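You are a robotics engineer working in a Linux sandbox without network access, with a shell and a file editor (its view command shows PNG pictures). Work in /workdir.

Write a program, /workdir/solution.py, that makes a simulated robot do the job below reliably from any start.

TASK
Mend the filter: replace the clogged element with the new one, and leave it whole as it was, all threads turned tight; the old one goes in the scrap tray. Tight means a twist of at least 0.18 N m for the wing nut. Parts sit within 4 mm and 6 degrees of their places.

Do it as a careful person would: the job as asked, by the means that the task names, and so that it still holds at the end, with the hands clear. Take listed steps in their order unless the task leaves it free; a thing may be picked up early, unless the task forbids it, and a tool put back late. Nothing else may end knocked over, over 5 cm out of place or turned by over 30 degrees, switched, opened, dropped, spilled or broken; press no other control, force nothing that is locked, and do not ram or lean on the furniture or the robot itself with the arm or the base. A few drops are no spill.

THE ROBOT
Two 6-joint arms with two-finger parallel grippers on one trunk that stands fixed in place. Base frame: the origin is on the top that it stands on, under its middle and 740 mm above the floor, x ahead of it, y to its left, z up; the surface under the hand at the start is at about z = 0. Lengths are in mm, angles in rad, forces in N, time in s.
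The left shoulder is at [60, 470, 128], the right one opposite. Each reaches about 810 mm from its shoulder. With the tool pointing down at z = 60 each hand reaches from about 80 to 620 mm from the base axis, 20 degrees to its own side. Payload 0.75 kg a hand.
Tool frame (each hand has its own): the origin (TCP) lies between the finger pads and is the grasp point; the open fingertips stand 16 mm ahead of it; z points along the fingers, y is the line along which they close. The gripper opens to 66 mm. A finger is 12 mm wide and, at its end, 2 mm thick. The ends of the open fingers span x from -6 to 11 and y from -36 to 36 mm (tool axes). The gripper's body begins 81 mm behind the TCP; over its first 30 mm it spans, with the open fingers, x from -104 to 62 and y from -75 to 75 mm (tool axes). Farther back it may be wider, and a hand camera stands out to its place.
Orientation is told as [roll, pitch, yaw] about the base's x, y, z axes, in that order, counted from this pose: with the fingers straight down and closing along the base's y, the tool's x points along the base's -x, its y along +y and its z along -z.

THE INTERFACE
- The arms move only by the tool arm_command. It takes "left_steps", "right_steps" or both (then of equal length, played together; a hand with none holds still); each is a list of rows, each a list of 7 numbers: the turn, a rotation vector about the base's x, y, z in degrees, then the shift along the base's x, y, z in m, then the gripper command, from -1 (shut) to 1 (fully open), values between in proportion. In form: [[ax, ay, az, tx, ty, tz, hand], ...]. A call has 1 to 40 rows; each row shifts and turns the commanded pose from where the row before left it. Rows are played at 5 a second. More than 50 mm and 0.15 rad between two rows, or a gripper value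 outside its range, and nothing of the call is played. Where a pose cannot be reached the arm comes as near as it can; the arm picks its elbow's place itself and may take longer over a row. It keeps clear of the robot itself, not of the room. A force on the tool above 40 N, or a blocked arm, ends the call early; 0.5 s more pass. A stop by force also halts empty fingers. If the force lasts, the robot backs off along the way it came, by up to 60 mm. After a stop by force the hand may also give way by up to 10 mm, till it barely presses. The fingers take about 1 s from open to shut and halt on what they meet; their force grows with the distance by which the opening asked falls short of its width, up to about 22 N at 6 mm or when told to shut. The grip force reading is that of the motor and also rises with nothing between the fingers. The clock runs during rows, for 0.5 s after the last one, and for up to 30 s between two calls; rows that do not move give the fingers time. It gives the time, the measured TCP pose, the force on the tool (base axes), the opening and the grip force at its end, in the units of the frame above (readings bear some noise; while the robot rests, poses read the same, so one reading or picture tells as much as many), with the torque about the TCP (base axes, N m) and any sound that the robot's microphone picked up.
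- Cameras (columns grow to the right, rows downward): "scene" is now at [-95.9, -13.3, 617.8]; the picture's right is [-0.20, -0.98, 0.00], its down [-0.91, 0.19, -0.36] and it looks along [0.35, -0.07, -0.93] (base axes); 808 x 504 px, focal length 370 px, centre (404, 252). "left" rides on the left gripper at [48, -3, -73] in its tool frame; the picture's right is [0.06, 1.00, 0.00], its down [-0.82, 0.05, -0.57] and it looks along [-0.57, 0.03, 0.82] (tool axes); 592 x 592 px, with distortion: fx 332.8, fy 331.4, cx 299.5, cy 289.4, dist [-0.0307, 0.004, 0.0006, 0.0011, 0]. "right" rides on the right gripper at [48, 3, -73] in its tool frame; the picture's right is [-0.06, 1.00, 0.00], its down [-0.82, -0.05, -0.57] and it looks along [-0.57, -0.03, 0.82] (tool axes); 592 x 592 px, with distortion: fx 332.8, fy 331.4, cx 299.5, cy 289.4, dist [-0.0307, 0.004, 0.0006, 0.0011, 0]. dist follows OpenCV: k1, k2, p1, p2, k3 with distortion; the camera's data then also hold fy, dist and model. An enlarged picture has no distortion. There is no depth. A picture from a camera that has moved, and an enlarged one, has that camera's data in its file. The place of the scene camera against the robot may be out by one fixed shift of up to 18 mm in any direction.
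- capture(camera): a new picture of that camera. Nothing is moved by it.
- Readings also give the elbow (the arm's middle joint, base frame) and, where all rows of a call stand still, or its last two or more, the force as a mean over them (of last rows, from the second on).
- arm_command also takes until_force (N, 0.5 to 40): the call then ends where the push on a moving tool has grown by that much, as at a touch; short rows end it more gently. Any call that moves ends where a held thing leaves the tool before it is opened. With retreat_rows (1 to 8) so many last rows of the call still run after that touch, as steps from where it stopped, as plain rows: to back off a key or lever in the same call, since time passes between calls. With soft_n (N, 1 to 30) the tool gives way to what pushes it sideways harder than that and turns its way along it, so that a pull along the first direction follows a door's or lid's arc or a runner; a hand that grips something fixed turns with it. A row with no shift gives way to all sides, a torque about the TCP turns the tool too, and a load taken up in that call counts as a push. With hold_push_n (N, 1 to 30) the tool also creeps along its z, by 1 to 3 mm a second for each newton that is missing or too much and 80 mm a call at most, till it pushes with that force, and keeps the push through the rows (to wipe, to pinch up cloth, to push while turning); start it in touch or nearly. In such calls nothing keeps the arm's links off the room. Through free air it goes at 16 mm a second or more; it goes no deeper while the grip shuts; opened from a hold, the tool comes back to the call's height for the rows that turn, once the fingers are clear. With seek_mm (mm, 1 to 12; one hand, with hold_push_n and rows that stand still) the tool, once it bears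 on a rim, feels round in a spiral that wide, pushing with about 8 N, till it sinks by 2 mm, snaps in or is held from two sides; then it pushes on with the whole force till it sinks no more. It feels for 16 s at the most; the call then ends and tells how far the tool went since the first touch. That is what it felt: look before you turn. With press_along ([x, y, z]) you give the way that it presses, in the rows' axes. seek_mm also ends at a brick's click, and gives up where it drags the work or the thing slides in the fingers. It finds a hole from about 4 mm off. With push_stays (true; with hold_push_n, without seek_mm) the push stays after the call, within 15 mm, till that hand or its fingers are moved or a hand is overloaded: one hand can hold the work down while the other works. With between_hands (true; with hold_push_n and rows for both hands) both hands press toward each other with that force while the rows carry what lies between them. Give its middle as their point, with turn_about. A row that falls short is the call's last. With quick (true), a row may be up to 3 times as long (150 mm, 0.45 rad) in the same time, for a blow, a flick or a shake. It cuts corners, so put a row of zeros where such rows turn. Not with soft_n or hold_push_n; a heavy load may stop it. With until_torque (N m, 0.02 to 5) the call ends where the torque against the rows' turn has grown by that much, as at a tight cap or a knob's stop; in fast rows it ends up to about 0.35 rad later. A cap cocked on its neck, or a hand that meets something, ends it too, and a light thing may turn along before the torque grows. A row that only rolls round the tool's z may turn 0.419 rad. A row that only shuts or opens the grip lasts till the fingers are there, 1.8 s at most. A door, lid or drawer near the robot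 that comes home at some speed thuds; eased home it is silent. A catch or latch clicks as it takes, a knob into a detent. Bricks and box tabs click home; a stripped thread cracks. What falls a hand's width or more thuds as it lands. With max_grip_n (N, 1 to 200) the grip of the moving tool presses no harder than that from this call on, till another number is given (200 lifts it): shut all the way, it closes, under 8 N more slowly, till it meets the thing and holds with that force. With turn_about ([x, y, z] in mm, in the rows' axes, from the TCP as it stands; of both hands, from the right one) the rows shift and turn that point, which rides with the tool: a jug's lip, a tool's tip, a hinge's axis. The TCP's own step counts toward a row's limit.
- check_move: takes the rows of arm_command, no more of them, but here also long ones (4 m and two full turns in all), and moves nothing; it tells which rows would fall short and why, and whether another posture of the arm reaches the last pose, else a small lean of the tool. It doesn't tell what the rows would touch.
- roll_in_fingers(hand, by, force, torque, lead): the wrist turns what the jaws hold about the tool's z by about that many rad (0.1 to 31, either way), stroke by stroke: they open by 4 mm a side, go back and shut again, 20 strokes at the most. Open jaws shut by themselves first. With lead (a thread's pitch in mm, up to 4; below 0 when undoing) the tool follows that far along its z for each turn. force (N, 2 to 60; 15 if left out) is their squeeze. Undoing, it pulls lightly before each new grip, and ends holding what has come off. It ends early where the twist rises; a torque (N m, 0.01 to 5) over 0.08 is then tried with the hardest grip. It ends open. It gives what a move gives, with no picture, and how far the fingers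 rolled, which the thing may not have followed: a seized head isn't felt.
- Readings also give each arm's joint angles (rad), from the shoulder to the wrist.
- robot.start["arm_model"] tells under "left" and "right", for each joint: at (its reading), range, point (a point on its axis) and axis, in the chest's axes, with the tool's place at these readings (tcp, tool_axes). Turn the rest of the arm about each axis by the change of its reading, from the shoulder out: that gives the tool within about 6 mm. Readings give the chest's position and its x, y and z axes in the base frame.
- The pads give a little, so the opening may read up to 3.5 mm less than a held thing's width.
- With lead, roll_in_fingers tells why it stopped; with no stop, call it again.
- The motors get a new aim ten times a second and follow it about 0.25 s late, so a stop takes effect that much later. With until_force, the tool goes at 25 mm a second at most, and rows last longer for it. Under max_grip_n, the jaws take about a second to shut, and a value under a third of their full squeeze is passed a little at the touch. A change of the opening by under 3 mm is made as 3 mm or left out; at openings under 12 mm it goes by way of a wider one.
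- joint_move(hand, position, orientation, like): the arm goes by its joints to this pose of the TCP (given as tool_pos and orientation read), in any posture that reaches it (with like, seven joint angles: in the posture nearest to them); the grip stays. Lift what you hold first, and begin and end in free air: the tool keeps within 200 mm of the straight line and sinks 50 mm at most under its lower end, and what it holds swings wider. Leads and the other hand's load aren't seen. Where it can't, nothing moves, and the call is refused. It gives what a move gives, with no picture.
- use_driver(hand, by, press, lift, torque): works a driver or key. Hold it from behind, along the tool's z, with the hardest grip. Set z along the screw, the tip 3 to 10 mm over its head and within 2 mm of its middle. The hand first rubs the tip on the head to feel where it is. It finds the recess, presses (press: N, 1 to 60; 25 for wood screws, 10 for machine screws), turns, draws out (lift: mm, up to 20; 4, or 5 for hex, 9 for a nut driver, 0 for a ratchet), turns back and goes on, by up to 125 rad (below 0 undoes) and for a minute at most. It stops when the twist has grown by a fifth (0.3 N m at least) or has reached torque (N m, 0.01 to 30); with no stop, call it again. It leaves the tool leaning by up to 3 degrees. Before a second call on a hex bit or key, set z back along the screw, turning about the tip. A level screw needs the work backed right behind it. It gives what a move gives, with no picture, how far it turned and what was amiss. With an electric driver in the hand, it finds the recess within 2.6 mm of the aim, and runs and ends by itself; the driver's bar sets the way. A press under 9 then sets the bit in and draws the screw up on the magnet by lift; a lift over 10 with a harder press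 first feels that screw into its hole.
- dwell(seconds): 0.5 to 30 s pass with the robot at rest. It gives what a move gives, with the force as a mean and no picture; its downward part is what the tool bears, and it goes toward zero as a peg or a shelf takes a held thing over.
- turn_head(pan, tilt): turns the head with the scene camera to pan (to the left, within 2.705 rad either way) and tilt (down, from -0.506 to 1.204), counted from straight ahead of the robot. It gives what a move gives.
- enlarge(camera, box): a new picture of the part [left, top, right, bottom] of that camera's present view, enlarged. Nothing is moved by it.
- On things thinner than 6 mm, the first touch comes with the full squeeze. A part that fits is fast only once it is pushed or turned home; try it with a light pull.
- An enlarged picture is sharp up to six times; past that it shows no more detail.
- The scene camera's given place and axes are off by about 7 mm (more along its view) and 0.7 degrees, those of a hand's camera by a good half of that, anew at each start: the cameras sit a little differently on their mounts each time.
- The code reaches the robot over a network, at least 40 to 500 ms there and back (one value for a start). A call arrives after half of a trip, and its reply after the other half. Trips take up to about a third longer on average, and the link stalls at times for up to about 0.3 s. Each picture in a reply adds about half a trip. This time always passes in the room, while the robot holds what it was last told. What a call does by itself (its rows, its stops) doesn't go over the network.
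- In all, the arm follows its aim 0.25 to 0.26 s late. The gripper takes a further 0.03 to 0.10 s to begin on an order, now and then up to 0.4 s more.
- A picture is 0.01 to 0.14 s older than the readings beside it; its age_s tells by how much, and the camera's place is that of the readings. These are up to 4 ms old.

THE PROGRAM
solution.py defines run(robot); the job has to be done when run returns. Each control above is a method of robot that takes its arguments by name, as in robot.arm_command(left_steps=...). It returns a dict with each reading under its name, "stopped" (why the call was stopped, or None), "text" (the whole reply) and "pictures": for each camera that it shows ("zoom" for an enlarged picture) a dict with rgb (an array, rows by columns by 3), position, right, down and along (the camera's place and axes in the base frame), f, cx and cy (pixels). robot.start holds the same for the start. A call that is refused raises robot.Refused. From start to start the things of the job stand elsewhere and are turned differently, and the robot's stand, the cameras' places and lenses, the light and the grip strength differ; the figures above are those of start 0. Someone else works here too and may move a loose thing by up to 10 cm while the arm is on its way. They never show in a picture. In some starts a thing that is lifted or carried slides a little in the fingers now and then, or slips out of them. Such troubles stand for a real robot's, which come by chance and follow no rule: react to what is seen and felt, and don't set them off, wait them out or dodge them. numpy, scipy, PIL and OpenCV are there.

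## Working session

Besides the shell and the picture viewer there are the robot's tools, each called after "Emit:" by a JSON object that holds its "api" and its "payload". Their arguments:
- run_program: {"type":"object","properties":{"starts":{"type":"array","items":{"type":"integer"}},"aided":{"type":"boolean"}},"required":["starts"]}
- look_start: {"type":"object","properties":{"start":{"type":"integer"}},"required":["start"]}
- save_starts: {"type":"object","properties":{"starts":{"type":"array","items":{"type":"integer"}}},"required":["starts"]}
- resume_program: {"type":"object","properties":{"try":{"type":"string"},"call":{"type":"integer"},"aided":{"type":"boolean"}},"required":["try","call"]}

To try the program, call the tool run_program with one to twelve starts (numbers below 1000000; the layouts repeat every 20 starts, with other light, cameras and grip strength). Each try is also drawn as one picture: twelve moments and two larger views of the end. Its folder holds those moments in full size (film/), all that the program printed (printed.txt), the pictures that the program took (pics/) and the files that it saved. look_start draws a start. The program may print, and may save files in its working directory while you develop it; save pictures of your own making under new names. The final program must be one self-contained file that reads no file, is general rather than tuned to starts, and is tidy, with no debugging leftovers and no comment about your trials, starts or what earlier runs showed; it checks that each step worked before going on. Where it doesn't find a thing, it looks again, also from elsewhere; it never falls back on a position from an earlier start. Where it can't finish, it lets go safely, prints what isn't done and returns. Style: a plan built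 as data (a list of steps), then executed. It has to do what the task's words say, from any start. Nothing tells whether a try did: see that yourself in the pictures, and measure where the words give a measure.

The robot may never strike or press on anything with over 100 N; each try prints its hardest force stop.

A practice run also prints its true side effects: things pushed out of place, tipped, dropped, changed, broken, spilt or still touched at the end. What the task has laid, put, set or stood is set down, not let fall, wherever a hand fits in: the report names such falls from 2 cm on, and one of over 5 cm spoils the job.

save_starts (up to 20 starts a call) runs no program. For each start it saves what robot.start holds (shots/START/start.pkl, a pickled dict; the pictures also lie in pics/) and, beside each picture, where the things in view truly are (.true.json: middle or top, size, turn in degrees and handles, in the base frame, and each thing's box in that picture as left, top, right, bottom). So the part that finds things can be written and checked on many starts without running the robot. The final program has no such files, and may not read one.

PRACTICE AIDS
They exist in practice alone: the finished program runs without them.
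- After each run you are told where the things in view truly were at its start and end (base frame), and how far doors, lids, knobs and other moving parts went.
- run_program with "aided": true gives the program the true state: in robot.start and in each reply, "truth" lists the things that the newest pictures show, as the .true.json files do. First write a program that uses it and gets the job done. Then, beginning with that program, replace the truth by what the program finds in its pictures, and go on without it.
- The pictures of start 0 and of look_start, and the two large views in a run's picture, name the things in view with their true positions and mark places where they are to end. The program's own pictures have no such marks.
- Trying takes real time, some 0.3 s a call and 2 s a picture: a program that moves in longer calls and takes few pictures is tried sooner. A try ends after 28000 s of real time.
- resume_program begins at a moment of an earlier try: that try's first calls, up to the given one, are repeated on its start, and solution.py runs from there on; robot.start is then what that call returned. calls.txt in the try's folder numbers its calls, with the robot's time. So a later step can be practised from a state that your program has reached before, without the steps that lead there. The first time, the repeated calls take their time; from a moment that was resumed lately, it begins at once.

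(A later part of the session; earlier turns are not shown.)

View /tmp/m0.png

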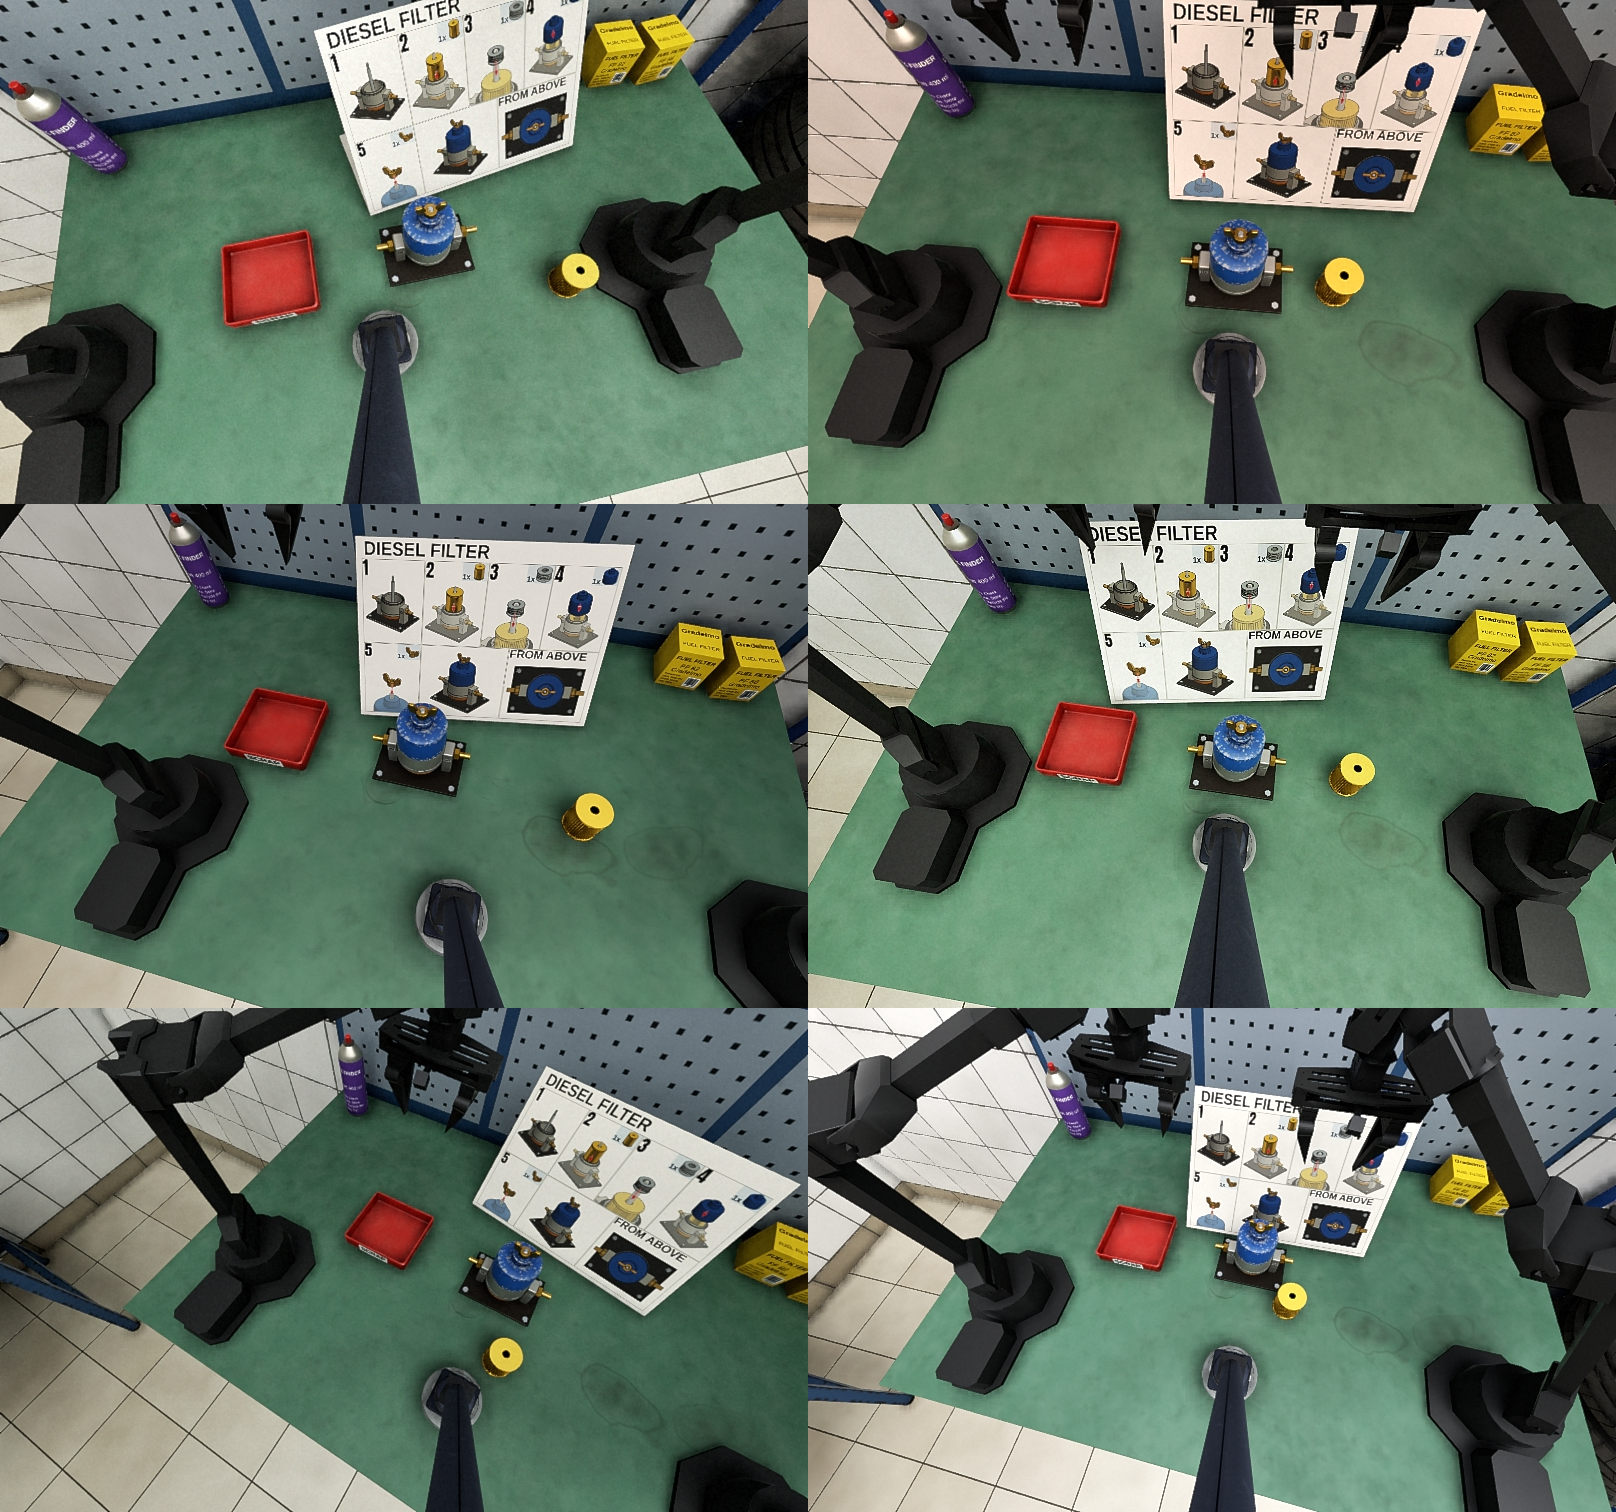

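View /tmp/m1.png

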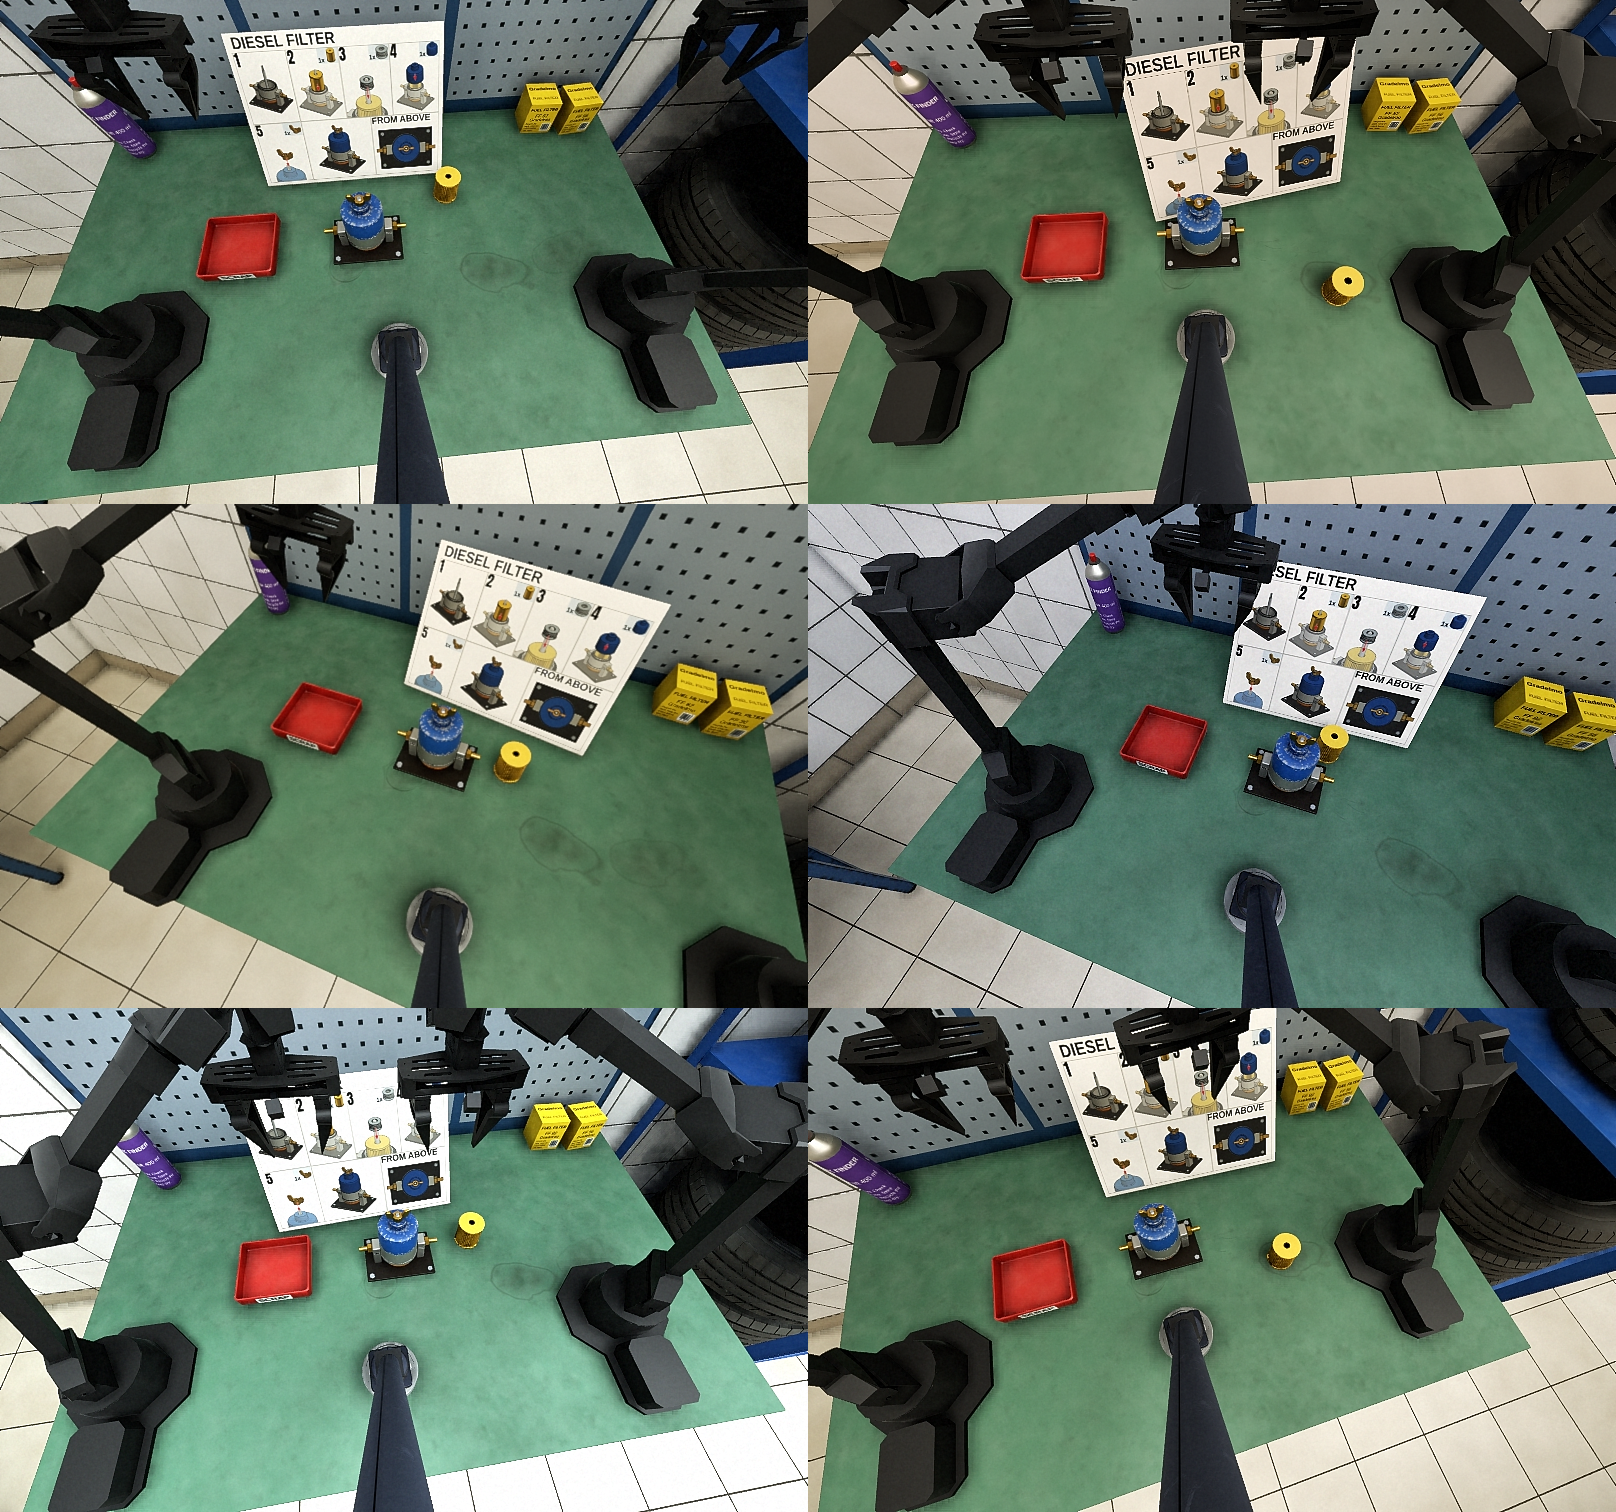

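View /tmp/m2.png

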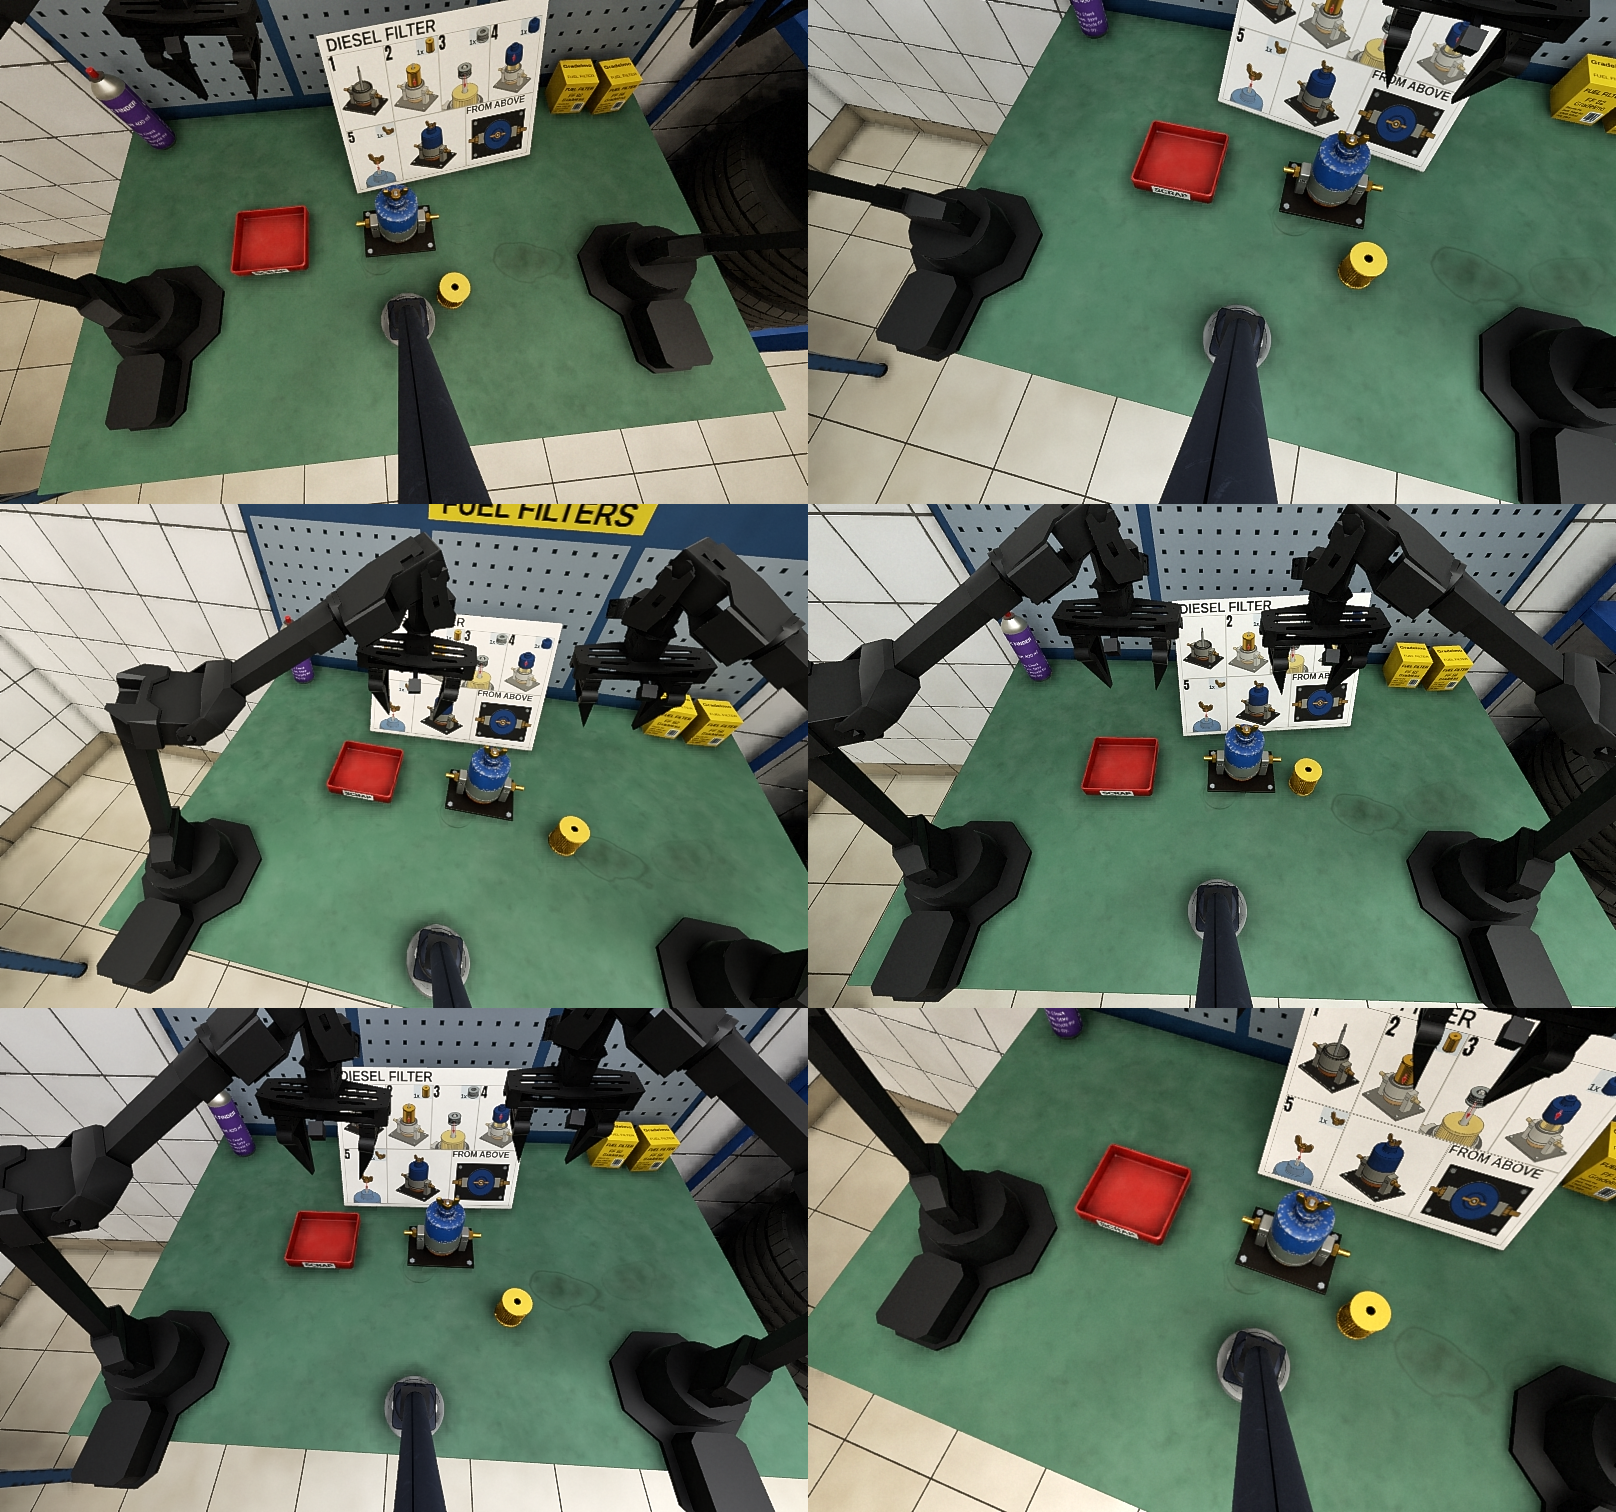

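```bash
cd /workdir && cat > solution.py <<'E'
import numpy as np
def run(robot):
    r=robot.turn_head(pan=0.1,tilt=0.9)
    print(r['text'])
    print([m for m in dir(robot) if not m.startswith('_')])
    print(robot.start.keys(), robot.start.get('truth'))
    r=robot.capture(camera='scene')
    p=r['pictures']['scene']
    def proj(X):
        d=np.array(X)-np.array(p['position']); z=d@p['along']
        return p['cx']+p['f']*(d@p['right'])/z, p['cy']+p['f']*(d@p['down'])/z
    for X,w in (([452,42,133],130),([452,142,180],60),([452,-58,180],60),([400,142,80],60),([400,-58,80],60),([250,100,90],60),([194,-181,33],40)):
        u,v=proj(X)
        r=robot.enlarge(camera='scene',box=[int(u-w),int(v-w*0.75),int(u+w),int(v+w*0.75)])
        z=r['pictures']['zoom']
        print({k:(v if k!='rgb' else v.shape) for k,v in z.items()})
    print(r['text'])
E
```

```text
(no output)
```

Emit:
{"api": "run_program", "payload": {"starts": [2], "aided": true}}

```text
start 2: the program ran to its end; ended at 2 s after 9 calls; force stops 0; side effects: none; picture: runs/002_start2/film.png
truly, at the start (base frame, mm): new element middle [194.0, -181.0, 33.0], turned -36.0 degrees; filter cover middle [250.0, 100.0, 110.0], turned -90.0 degrees; wing nut middle [250.0, 100.0, 156.0], turned -90.0 degrees; scrap tray top [250.0, 370.0, 4.0], turned -90.0 degrees; scrap tray middle [250.0, 370.0, 15.0], turned -90.0 degrees; fuel filter box middle [560.0, -450.0, 45.0], turned -85.0 degrees; fuel filter box middle [570.0, -355.0, 45.0], turned -93.0 degrees; diesel filter leaflet middle [452.0, 42.0, 133.0], turned -80.0 degrees
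truly, at the end (base frame, mm): new element middle [194.0, -181.0, 33.0], turned -36.0 degrees; filter cover middle [250.0, 100.0, 110.0], turned -90.0 degrees; wing nut middle [250.0, 100.0, 156.0], turned -90.0 degrees; scrap tray top [250.0, 370.0, 4.0], turned -90.0 degrees; scrap tray middle [250.0, 370.0, 15.0], turned -90.0 degrees; fuel filter box middle [560.0, -450.0, 45.0], turned -85.0 degrees; fuel filter box middle [570.0, -355.0, 45.0], turned -93.0 degrees; diesel filter leaflet middle [452.0, 42.0, 133.0], turned -80.0 degrees
4.0, 168.0]}, {'name': 'scrap tray', 'top': [250.0, 370.0, 4.0], 'size': [134.0, 124.0], 'yaw': -90.0}, {'name': 'scrap tray', 'centre': [250.0, 370.0, 15.0], 'size': [150.0, 140.0, 30.0], 'yaw': -90.0, 'tilt': 0, 'foot_top_z': [0.0, 30.0]}, {'name': 'fuel filter box', 'centre': [560.0, -450.0, 45.0], 'size': [75.0, 75.0, 90.0], 'yaw': -85.0, 'tilt': 0, 'foot_top_z': [0.0, 90.0]}, {'name': 'fuel filter box', 'centre': [570.0, -355.0, 45.0], 'size': [75.0, 75.0, 90.0], 'yaw': -93.0, 'tilt': 0, 'foot_top_z': [0.0, 90.0]}, {'name': 'diesel filter leaflet', 'centre': [452.0, 42.0, 133.0], 'size': [420.0, 193.0, 265.0], 'yaw': -80.0, 'tilt': 0, 'foot_top_z': [0.0, 265.0]}]
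{'position': array([-68.7,   9.2, 641.6]), 'right': array([ 0.1004, -0.9949,  0.    ]), 'down': array([-0.7795, -0.0787, -0.6214]), 'along': array([ 0.6183,  0.0624, -0.7835]), 'f': 1033.0, 'cx': 378.2, 'cy': 385.1, 'age_s': 0.042, 'rgb': (504, 808, 3)}
{'position': array([-68.7,   9.2, 641.6]), 'right': array([ 0.1004, -0.9949,  0.    ]), 'down': array([-0.7795, -0.0787, -0.6214]), 'along': array([ 0.6183,  0.0624, -0.7835]), 'f': 2238.2, 'cx': 667.2, 'cy': 672.0, 'age_s': 0.036, 'rgb': (504, 808, 3)}
{'position': array([-68.7,   9.2, 641.6]), 'right': array([ 0.1004, -0.9949,  0.    ]), 'down': array([-0.7795, -0.0787, -0.6214]), 'along': array([ 0.6183,  0.0624, -0.7835]), 'f': 2238.2, 'cx': 12.0, 'cy': 627.2, 'age_s': 0.03, 'rgb': (504, 808, 3)}
{'position': array([-68.7,   9.2, 641.6]), 'right': array([ 0.1004, -0.9949,  0.    ]), 'down': array([-0.7795, -0.0787, -0.6214]), 'along': array([ 0.6183,  0.0624, -0.7835]), 'f': 2238.2, 'cx': 667.2, 'cy': 336.0, 'age_s': 0.028, 'rgb': (504, 808, 3)}
{'position': array([-68.7,   9.2, 641.6]), 'right': array([ 0.1004, -0.9949,  0.    ]), 'down': array([-0.7795, -0.0787, -0.6214]), 'along': array([ 0.6183,  0.0624, -0.7835]), 'f': 2238.2, 'cx': 56.8, 'cy': 291.2, 'age_s': 0.055, 'rgb': (504, 808, 3)}
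{'position': array([-68.7,   9.2, 641.6]), 'right': array([ 0.1004, -0.9949,  0.    ]), 'down': array([-0.7795, -0.0787, -0.6214]), 'along': array([ 0.6183,  0.0624, -0.7835]), 'f': 2238.2, 'cx': 611.2, 'cy': -50.4, 'age_s': 0.039, 'rgb': (504, 808, 3)}
{'position': array([-68.7,   9.2, 641.6]), 'right': array([ 0.1004, -0.9949,  0.    ]), 'down': array([-0.7795, -0.0787, -0.6214]), 'along': array([ 0.6183,  0.0624, -0.7835]), 'f': 3357.3, 'cx': -746.8, 'cy': -756.0, 'age_s': 0.037, 'rgb': (504, 808, 3)}
8.40 times; it has an f, cx and cy of its own
```

```bash
cd /workdir; ls runs runs/002_start2 runs/002_start2/pics; head -c 2500 runs/002_start2/printed.txt; cat runs/002_start2/calls.txt
```

```text
runs:
002_start2

runs/002_start2:
calls.txt
film
film.png
pics
printed.txt
solution.py

runs/002_start2/pics:
000_left.json
000_left.png
000_right.json
000_right.png
000_scene.json
000_scene.png
002_scene.json
002_scene.png
003_zoom.json
003_zoom.png
004_zoom.json
004_zoom.png
005_zoom.json
005_zoom.png
006_zoom.json
006_zoom.png
007_zoom.json
007_zoom.png
008_zoom.json
008_zoom.png
009_zoom.json
009_zoom.png
t: 1.2
left_tool_pos: [286.8, 305.7, 362.1]
left_orientation: [0.01, 0.016, 0.0]
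left_contact_force: [-0.8, 0.3, -0.6]
left_moment: [-0.1, -0.06, -0.02]
left_opening: 66.0
left_gripper_force: 0.0
left_joint angles: [0.627, -0.154, 0.0, 1.283, 0.002, 2.033, 0.627]
left_elbow: [70.1, 463.1, 434.0]
right_tool_pos: [300.2, -469.9, 324.0]
right_orientation: [0.0, 0.016, 0.005]
right_contact_force: [-0.3, 0.6, 0.6]
right_moment: [-0.08, 0.05, -0.06]
right_opening: 66.0
right_gripper_force: 0.0
right_joint angles: [0.002, -0.333, 0.0, 1.588, 0.0, 1.902, -0.005]
right_elbow: [17.9, -470.2, 431.0]
chest position: [-0.1, 0.1, 128.0]
chest axes: [[1.0, 0.0, 0.0], [0.0, 1.0, 0.0], [0.0, 0.0, 1.0]]
head pan, tilt: [0.101, 0.901]
['Refused', 'start']
dict_keys(['stopped', 'text', 't', 'left_tool_pos', 'left_orientation', 'left_contact_force', 'left_moment', 'left_opening', 'left_gripper_force', 'left_joint angles', 'left_elbow', 'right_tool_pos', 'right_orientation', 'right_contact_force', 'right_moment', 'right_opening', 'right_gripper_force', 'right_joint angles', 'right_elbow', 'chest position', 'chest axes', 'head pan, tilt', 'truth', 'pictures', 'arm_model']) [{'name': 'new element', 'centre': [194.0, -181.0, 33.0], 'size': [55.0, 55.0, 66.0], 'yaw': -36.0, 'tilt': 0, 'foot_top_z': [0.0, 66.0]}, {'name': 'filter cover', 'centre': [250.0, 100.0, 110.0], 'size': [78.0, 78.0, 68.0], 'yaw': -90.0, 'tilt': 0, 'foot_top_z': [76.0, 144.0]}, {'name': 'wing nut', 'centre': [250.0, 100.0, 156.0], 'size': [45.0, 18.0, 24.0], 'yaw': -90.0, 'tilt': 0, 'foot_top_z': [144.0, 168.0]}, {'name': 'scrap tray', 'top': [250.0, 370.0, 4.0], 'size': [134.0, 124.0], 'yaw': -90.0}, {'name': 'scrap tray', 'centre': [250.0, 370.0, 15.0], 'size': [150.0, 140.0, 30.0], 'yaw': -90.0, 'tilt': 0, 'foot_top_z': [0.0, 30.0]}, {'name': 'fuel filter box', 'centre': [560.0, -450.0, 45.0], 'size':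 [75.0, 75.0, 90.0], 'yaw': -85.0, 'tilt': 0, 'foot_top_z': [0.0, 90.0]}, {'name': 'fuel filter box', 'centre': [570.0, -355.0, 45.0], 'size': [75.0, 75.0, 90.0], 'yaw': -93.0, 'tilt': 0, 'foot_top_z': [0.0, 90.0]}, {'name': 'diesel filter leaflet', 'centre': [452.0, 42.0, 133.0], 'size': [420.0, 193.0, 265.0], 'yaw': -80.0, 'tilt': 0, 'foot_top_z': [0.0, 265.0]}]
{'position': array([-68.7,   9.2, 641.6]), 'right': array([ 0.1004, -0.9949,  0.    ]), 'down': array([-0.7795, -0.0787, -0.6214]), 'along': array([ 0.6183,  0.0624, -0.7835]), 'f': 1033.0, 'cx': 378.2, 'cy': 385.1, 'age_s': 0.042, 'rgb': (504, 808, 1 1.2 s turn_head
2 1.3 s capture
3 1.4 s enlarge
4 1.6 s enlarge
5 1.8 s enlarge
6 1.9 s enlarge
7 2.0 s enlarge
8 2.2 s enlarge
9 2.3 s enlarge
```

```bash
cd /workdir && cat > /tmp/mont.py <<'E'
import sys
from PIL import Image, ImageDraw
out=sys.argv[1]; cols=int(sys.argv[2]); sc=float(sys.argv[3]); fs=sys.argv[4:]
ims=[Image.open(f).convert('RGB') for f in fs]
ims=[i.resize((int(i.width*sc),int(i.height*sc)),Image.LANCZOS) for i in ims]
w=max(i.width for i in ims);h=max(i.height for i in ims)
rows=(len(ims)+cols-1)//cols
M=Image.new('RGB',(w*cols,h*rows))
for k,i in enumerate(ims):
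    ImageDraw.Draw(i).text((3,3),'/'.join(fs[k].split('/')[-3:]).replace('pics/',''),fill=(255,0,255))
    M.paste(i,((k%cols)*w,(k//cols)*h))
M.save(out)
E
mkdir -p tools; cp /tmp/mont.py tools/; python3 tools/mont.py /tmp/a.png 2 1 runs/002_start2/pics/00[4-9]_zoom.png
```

```text
(no output)
```

View /tmp/a.png

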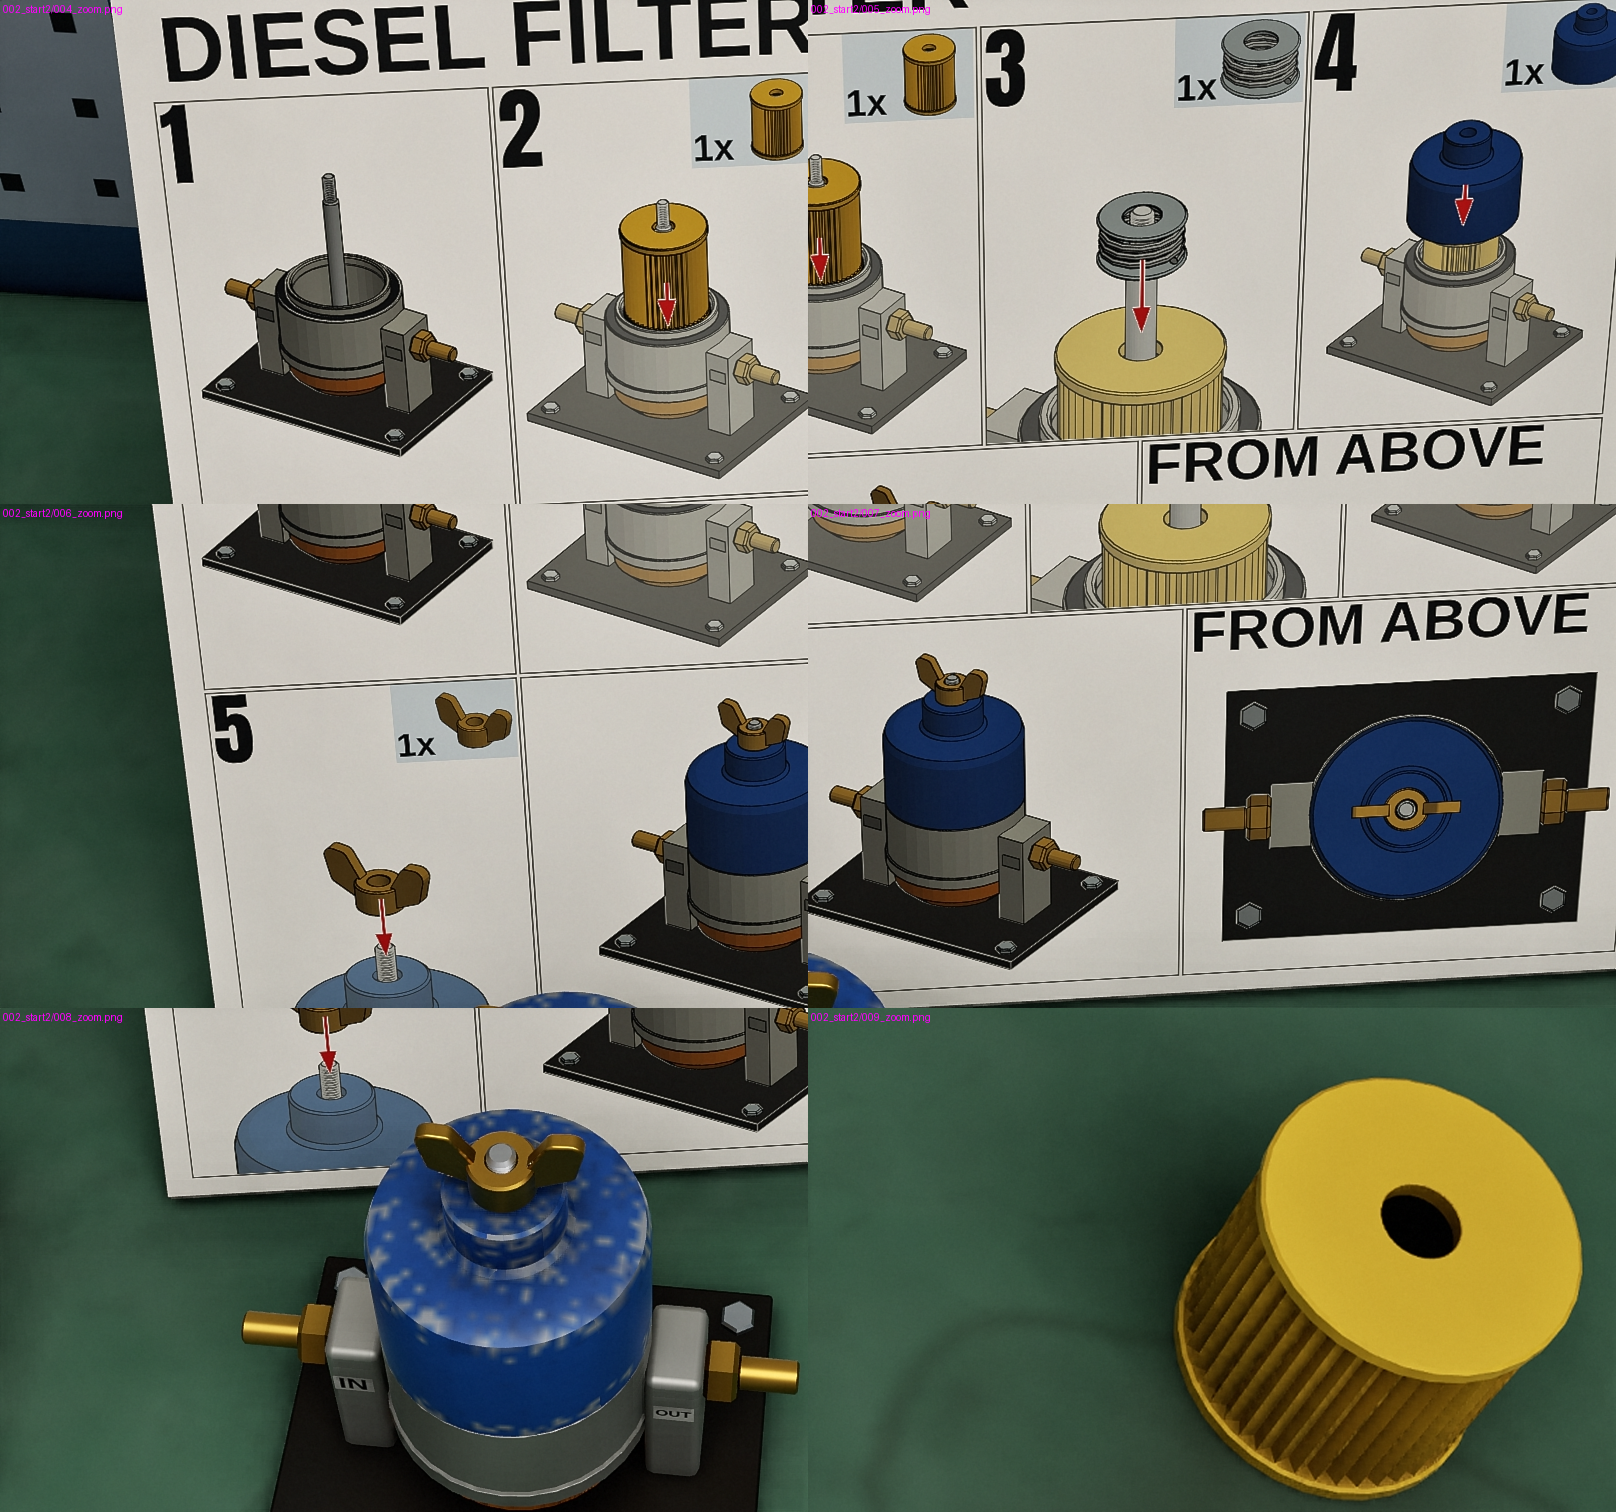

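```bash
cd /workdir && mkdir -p dev && cat > dev/lib0.py <<'E'
import numpy as np, pickle, cv2
from scipy.spatial.transform import Rotation as Rot
R0=np.diag([-1.,1.,-1.])
def rpy2R(o): return Rot.from_euler('xyz',o).as_matrix()@R0
def R2rpy(R): return Rot.from_matrix(R@R0.T).as_euler('xyz')
def down(yaw): return rpy2R([0,0,yaw])
class B:
    def __init__(s,robot):
        s.r=robot; s.last=robot.start; s.g={'left':1.,'right':1.}; s.log=[]; s.n=0
    def call(s,name,tag='',**k):
        r=getattr(s.r,name)(**k); s.n+=1
        if 'left_tool_pos' in r: s.last=r
        rec={k2:v for k2,v in r.items() if k2!='pictures'}
        rec['pictures']={c:{a:b for a,b in p.items() if a!='rgb'} for c,p in r.get('pictures',{}).items()}
        rec['n']=s.n; rec['name']=name; rec['tag']=tag; rec['args']=k
        rec['state']={k2:v for k2,v in s.last.items() if k2.startswith(('left_','right_'))}
        s.log.append(rec)
        return r
    def save(s): pickle.dump(s.log,open('log.pkl','wb'))
    def pose(s,h): return np.array(s.last[h+'_tool_pos']),rpy2R(s.last[h+'_orientation'])
    def rel(s,h,d,rv=(0,0,0),g=None,step=25.,n=None,still=0,**k):
        if g is not None: s.g[h]=g
        d=np.array(d,float); rv=np.array(rv,float)
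        n=n or int(max(1,np.ceil(np.linalg.norm(d)/step),np.ceil(np.linalg.norm(rv)/0.12)))
        rows=[list(np.degrees(rv)/n)+list(d/1000/n)+[s.g[h]]]*n+[[0]*6+[s.g[h]]]*still
        for i in range(0,len(rows),40):
            r=s.call('arm_command',**{h+'_steps':[[float(x) for x in q] for q in rows[i:i+40]]},**k)
            if r['stopped']: print('stopped',r['stopped']); break
        return r
    def to(s,h,p,R=None,it=1,tol=0.7,**k):
        for i in range(it):
            p0,Rm=s.pose(h)
            rv=Rot.from_matrix(R@Rm.T).as_rotvec() if R is not None else np.zeros(3)
            if i and np.linalg.norm(p-p0)<tol and np.linalg.norm(rv)<0.01: break
            r=s.rel(h,np.array(p)-p0,rv,**k)
            s.show(h,p)
        return r
    def show(s,h,p=None):
        l=s.last
        print(s.n,h[0],l['t'],l[h+'_tool_pos'],l[h+'_orientation'],'F',l[h+'_contact_force'],'M',l[h+'_moment'],'o',l[h+'_opening'],l[h+'_gripper_force'])
    def truth(s,name,r=None):
        for t in (r or s.last).get('truth',[]):
            if t['name']==name and 'centre' in t: return t
def proj(p,X):
    d=np.array(X)-np.array(p['position']); z=d@p['along']
    return np.array([p['cx']+p['f']*(d@p['right'])/z, p['cy']+p['f']*(d@p['down'])/z])
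def lookat(h,cam,tgt):
    """tool pose so that its camera sits at cam and looks at tgt, camera above the tool"""
    a=np.array(tgt,float)-cam; a/=np.linalg.norm(a)
    y=np.cross([0,0,1.],a); y/=np.linalg.norm(y)
    y=-y
    dn=np.cross(a,y)
    # tool axes from camera axes
    C=np.array([[0,1,0],[-0.82,0,-0.57],[-0.57,0,0.82]]).T
    C=Rot.from_matrix(C).as_matrix()
    return np.stack([y,dn,a],1)@C.T
E
cat > dev/e1.py <<'E'
def run(robot):
    b=B(robot)
    F=np.array(b.truth('wing nut')['centre'])
    h='right'
    b.to('left',[250,400,320],down(0))
    for z in (260,220,190):
        r=b.to(h,[F[0],F[1],z],down(0),it=4)
        print(r.keys() if z==260 else '', list(r['pictures']))
        r=b.call('capture',camera=h)
        r=b.call('enlarge',camera=h,box=[150,100,450,400])
    print(r['text'])
    for d in ([1,0,0],)*6+([-1,0,0],)*6+([0,1,0],)*6+([0,-1,0],)*6+([0,0,1],)*6+([0,0,-1],)*6:
        b.rel(h,d); b.show(h)
    r=b.call('capture',camera='scene')
    u,v=proj(r['pictures']['scene'],F+[0,0,90])
    b.call('enlarge',camera='scene',box=[int(u-140),int(v-100),int(u+140),int(v+100)])
    b.save()
E
cat dev/lib0.py dev/e1.py > solution.py
```

```text
(no output)
```

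Emit:
{"api": "run_program", "payload": {"starts": [5], "aided": true}}

```text
start 5: the program ran to its end; ended at 66 s after 57 calls; force stops 0; side effects: none; picture: runs/003_start5/film.png
truly, at the start (base frame, mm): new element middle [166.0, -89.0, 33.0], turned -88.0 degrees; filter cover middle [250.0, 0.0, 110.0], turned -90.0 degrees; wing nut middle [250.0, 0.0, 156.0], turned -90.0 degrees; scrap tray top [250.0, 270.0, 4.0], turned -90.0 degrees; diesel filter leaflet middle [415.0, -36.0, 133.0], turned -88.0 degrees; scrap tray middle [250.0, 270.0, 15.0], turned -90.0 degrees
truly, at the end (base frame, mm): new element middle [166.0, -89.0, 33.0], turned -88.0 degrees; filter cover middle [250.0, 0.0, 110.0], turned -90.0 degrees; wing nut middle [250.0, 0.0, 156.0], turned -90.0 degrees; scrap tray top [250.0, 270.0, 4.0], turned -90.0 degrees; diesel filter leaflet middle [415.0, -36.0, 133.0], turned -88.0 degrees; scrap tray middle [250.0, 270.0, 15.0], turned -90.0 degrees; spray can middle [560.0, 560.0, 100.0], turned -90.0 degrees
0, 0.8, 187.0] [-0.003, 0.003, 0.0] F [0.8, 0.4, 1.0] M [0.0, -0.01, 0.09] o 65.9 0.1
33 r 38.4 [253.7, 0.4, 188.5] [-0.005, 0.004, 0.0] F [-2.7, -8.9, -3.8] M [0.06, 0.0, 0.12] o 65.9 0.0
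34 r 39.5 [253.7, 0.6, 188.5] [-0.005, 0.004, 0.0] F [-0.1, -3.2, -0.9] M [-0.05, 0.04, 0.08] o 65.9 0.0
35 r 40.6 [253.4, 1.5, 187.8] [-0.003, 0.004, 0.002] F [-3.1, -10.4, -3.4] M [0.09, -0.03, 0.09] o 65.9 0.1
36 r 41.8 [253.4, 2.6, 188.2] [-0.003, 0.004, 0.002] F [-2.9, -10.9, -3.2] M [0.12, 0.02, 0.05] o 65.9 0.0
37 r 43.0 [252.7, 4.8, 188.4] [-0.003, 0.002, 0.002] F [-3.1, -9.9, -4.3] M [0.04, 0.0, 0.13] o 65.9 0.0
38 r 44.2 [252.6, 4.9, 188.2] [-0.003, 0.002, 0.002] F [-0.3, -2.0, -0.6] M [-0.03, 0.05, 0.09] o 65.9 0.1
39 r 45.4 [252.9, 5.3, 188.1] [-0.002, 0.002, 0.002] F [2.1, 3.8, 2.8] M [-0.06, 0.05, 0.12] o 65.9 0.1
40 r 46.5 [252.6, 4.7, 185.5] [-0.005, 0.003, 0.002] F [2.7, 7.6, 1.9] M [-0.06, 0.1, 0.06] o 65.9 0.1
41 r 47.7 [252.1, 4.0, 183.9] [-0.009, 0.005, 0.002] F [3.7, 8.9, 3.5] M [-0.06, 0.05, 0.09] o 65.9 0.1
42 r 48.9 [251.8, 3.3, 181.0] [-0.014, 0.007, 0.002] F [4.4, 10.3, 3.9] M [-0.05, 0.03, 0.03] o 65.9 0.1
43 r 50.0 [251.6, 2.6, 179.5] [-0.017, 0.007, 0.002] F [5.2, 10.7, 3.0] M [-0.03, 0.05, 0.03] o 65.9 0.0
44 r 51.2 [251.5, 2.3, 180.0] [-0.017, 0.007, 0.002] F [2.8, 6.0, 1.1] M [0.02, -0.03, 0.02] o 65.9 0.1
45 r 52.4 [251.2, 1.6, 180.3] [-0.019, 0.009, 0.002] F [1.8, 3.5, -1.2] M [0.07, 0.01, 0.04] o 65.9 0.1
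46 r 53.5 [250.7, 0.9, 180.8] [-0.023, 0.011, 0.002] F [0.1, 1.4, -2.4] M [0.06, -0.01, 0.02] o 65.9 0.1
47 r 54.7 [250.7, 0.8, 182.1] [-0.025, 0.011, 0.002] F [0.3, -1.7, -3.4] M [0.09, 0.0, 0.03] o 65.9 0.0
48 r 55.9 [250.6, 0.8, 183.6] [-0.023, 0.011, 0.002] F [-0.6, -2.1, -3.5] M [0.05, -0.03, 0.0] o 65.9 0.0
49 r 57.0 [250.8, 1.1, 185.7] [-0.019, 0.009, 0.002] F [-0.9, -2.0, -3.2] M [0.04, -0.03, 0.01] o 65.9 0.1
50 r 58.2 [250.8, 1.2, 186.1] [-0.019, 0.009, 0.002] F [-0.3, -2.1, -2.4] M [-0.01, 0.0, 0.03] o 65.9 0.0
51 r 59.4 [250.9, 1.5, 186.4] [-0.016, 0.007, 0.002] F [-0.9, -0.8, -1.7] M [-0.05, 0.05, 0.01] o 65.9 0.0
52 r 60.5 [251.5, 2.5, 186.6] [-0.01, 0.005, 0.002] F [2.2, 7.7, 2.5] M [-0.05, 0.08, 0.0] o 65.9 0.1
53 r 61.7 [251.7, 2.7, 186.4] [-0.009, 0.003, 0.002] F [4.1, 8.9, 3.3] M [-0.08, 0.03, -0.01] o 65.9 0.1
54 r 62.9 [251.6, 2.6, 184.1] [-0.01, 0.005, 0.002] F [3.8, 9.1, 2.9] M [-0.04, 0.02, -0.04] o 65.9 0.0
55 r 64.0 [251.6, 2.5, 184.1] [-0.01, 0.005, 0.002] F [3.2, 7.4, 2.0] M [-0.08, 0.03, -0.01] o 65.9 0.1
```

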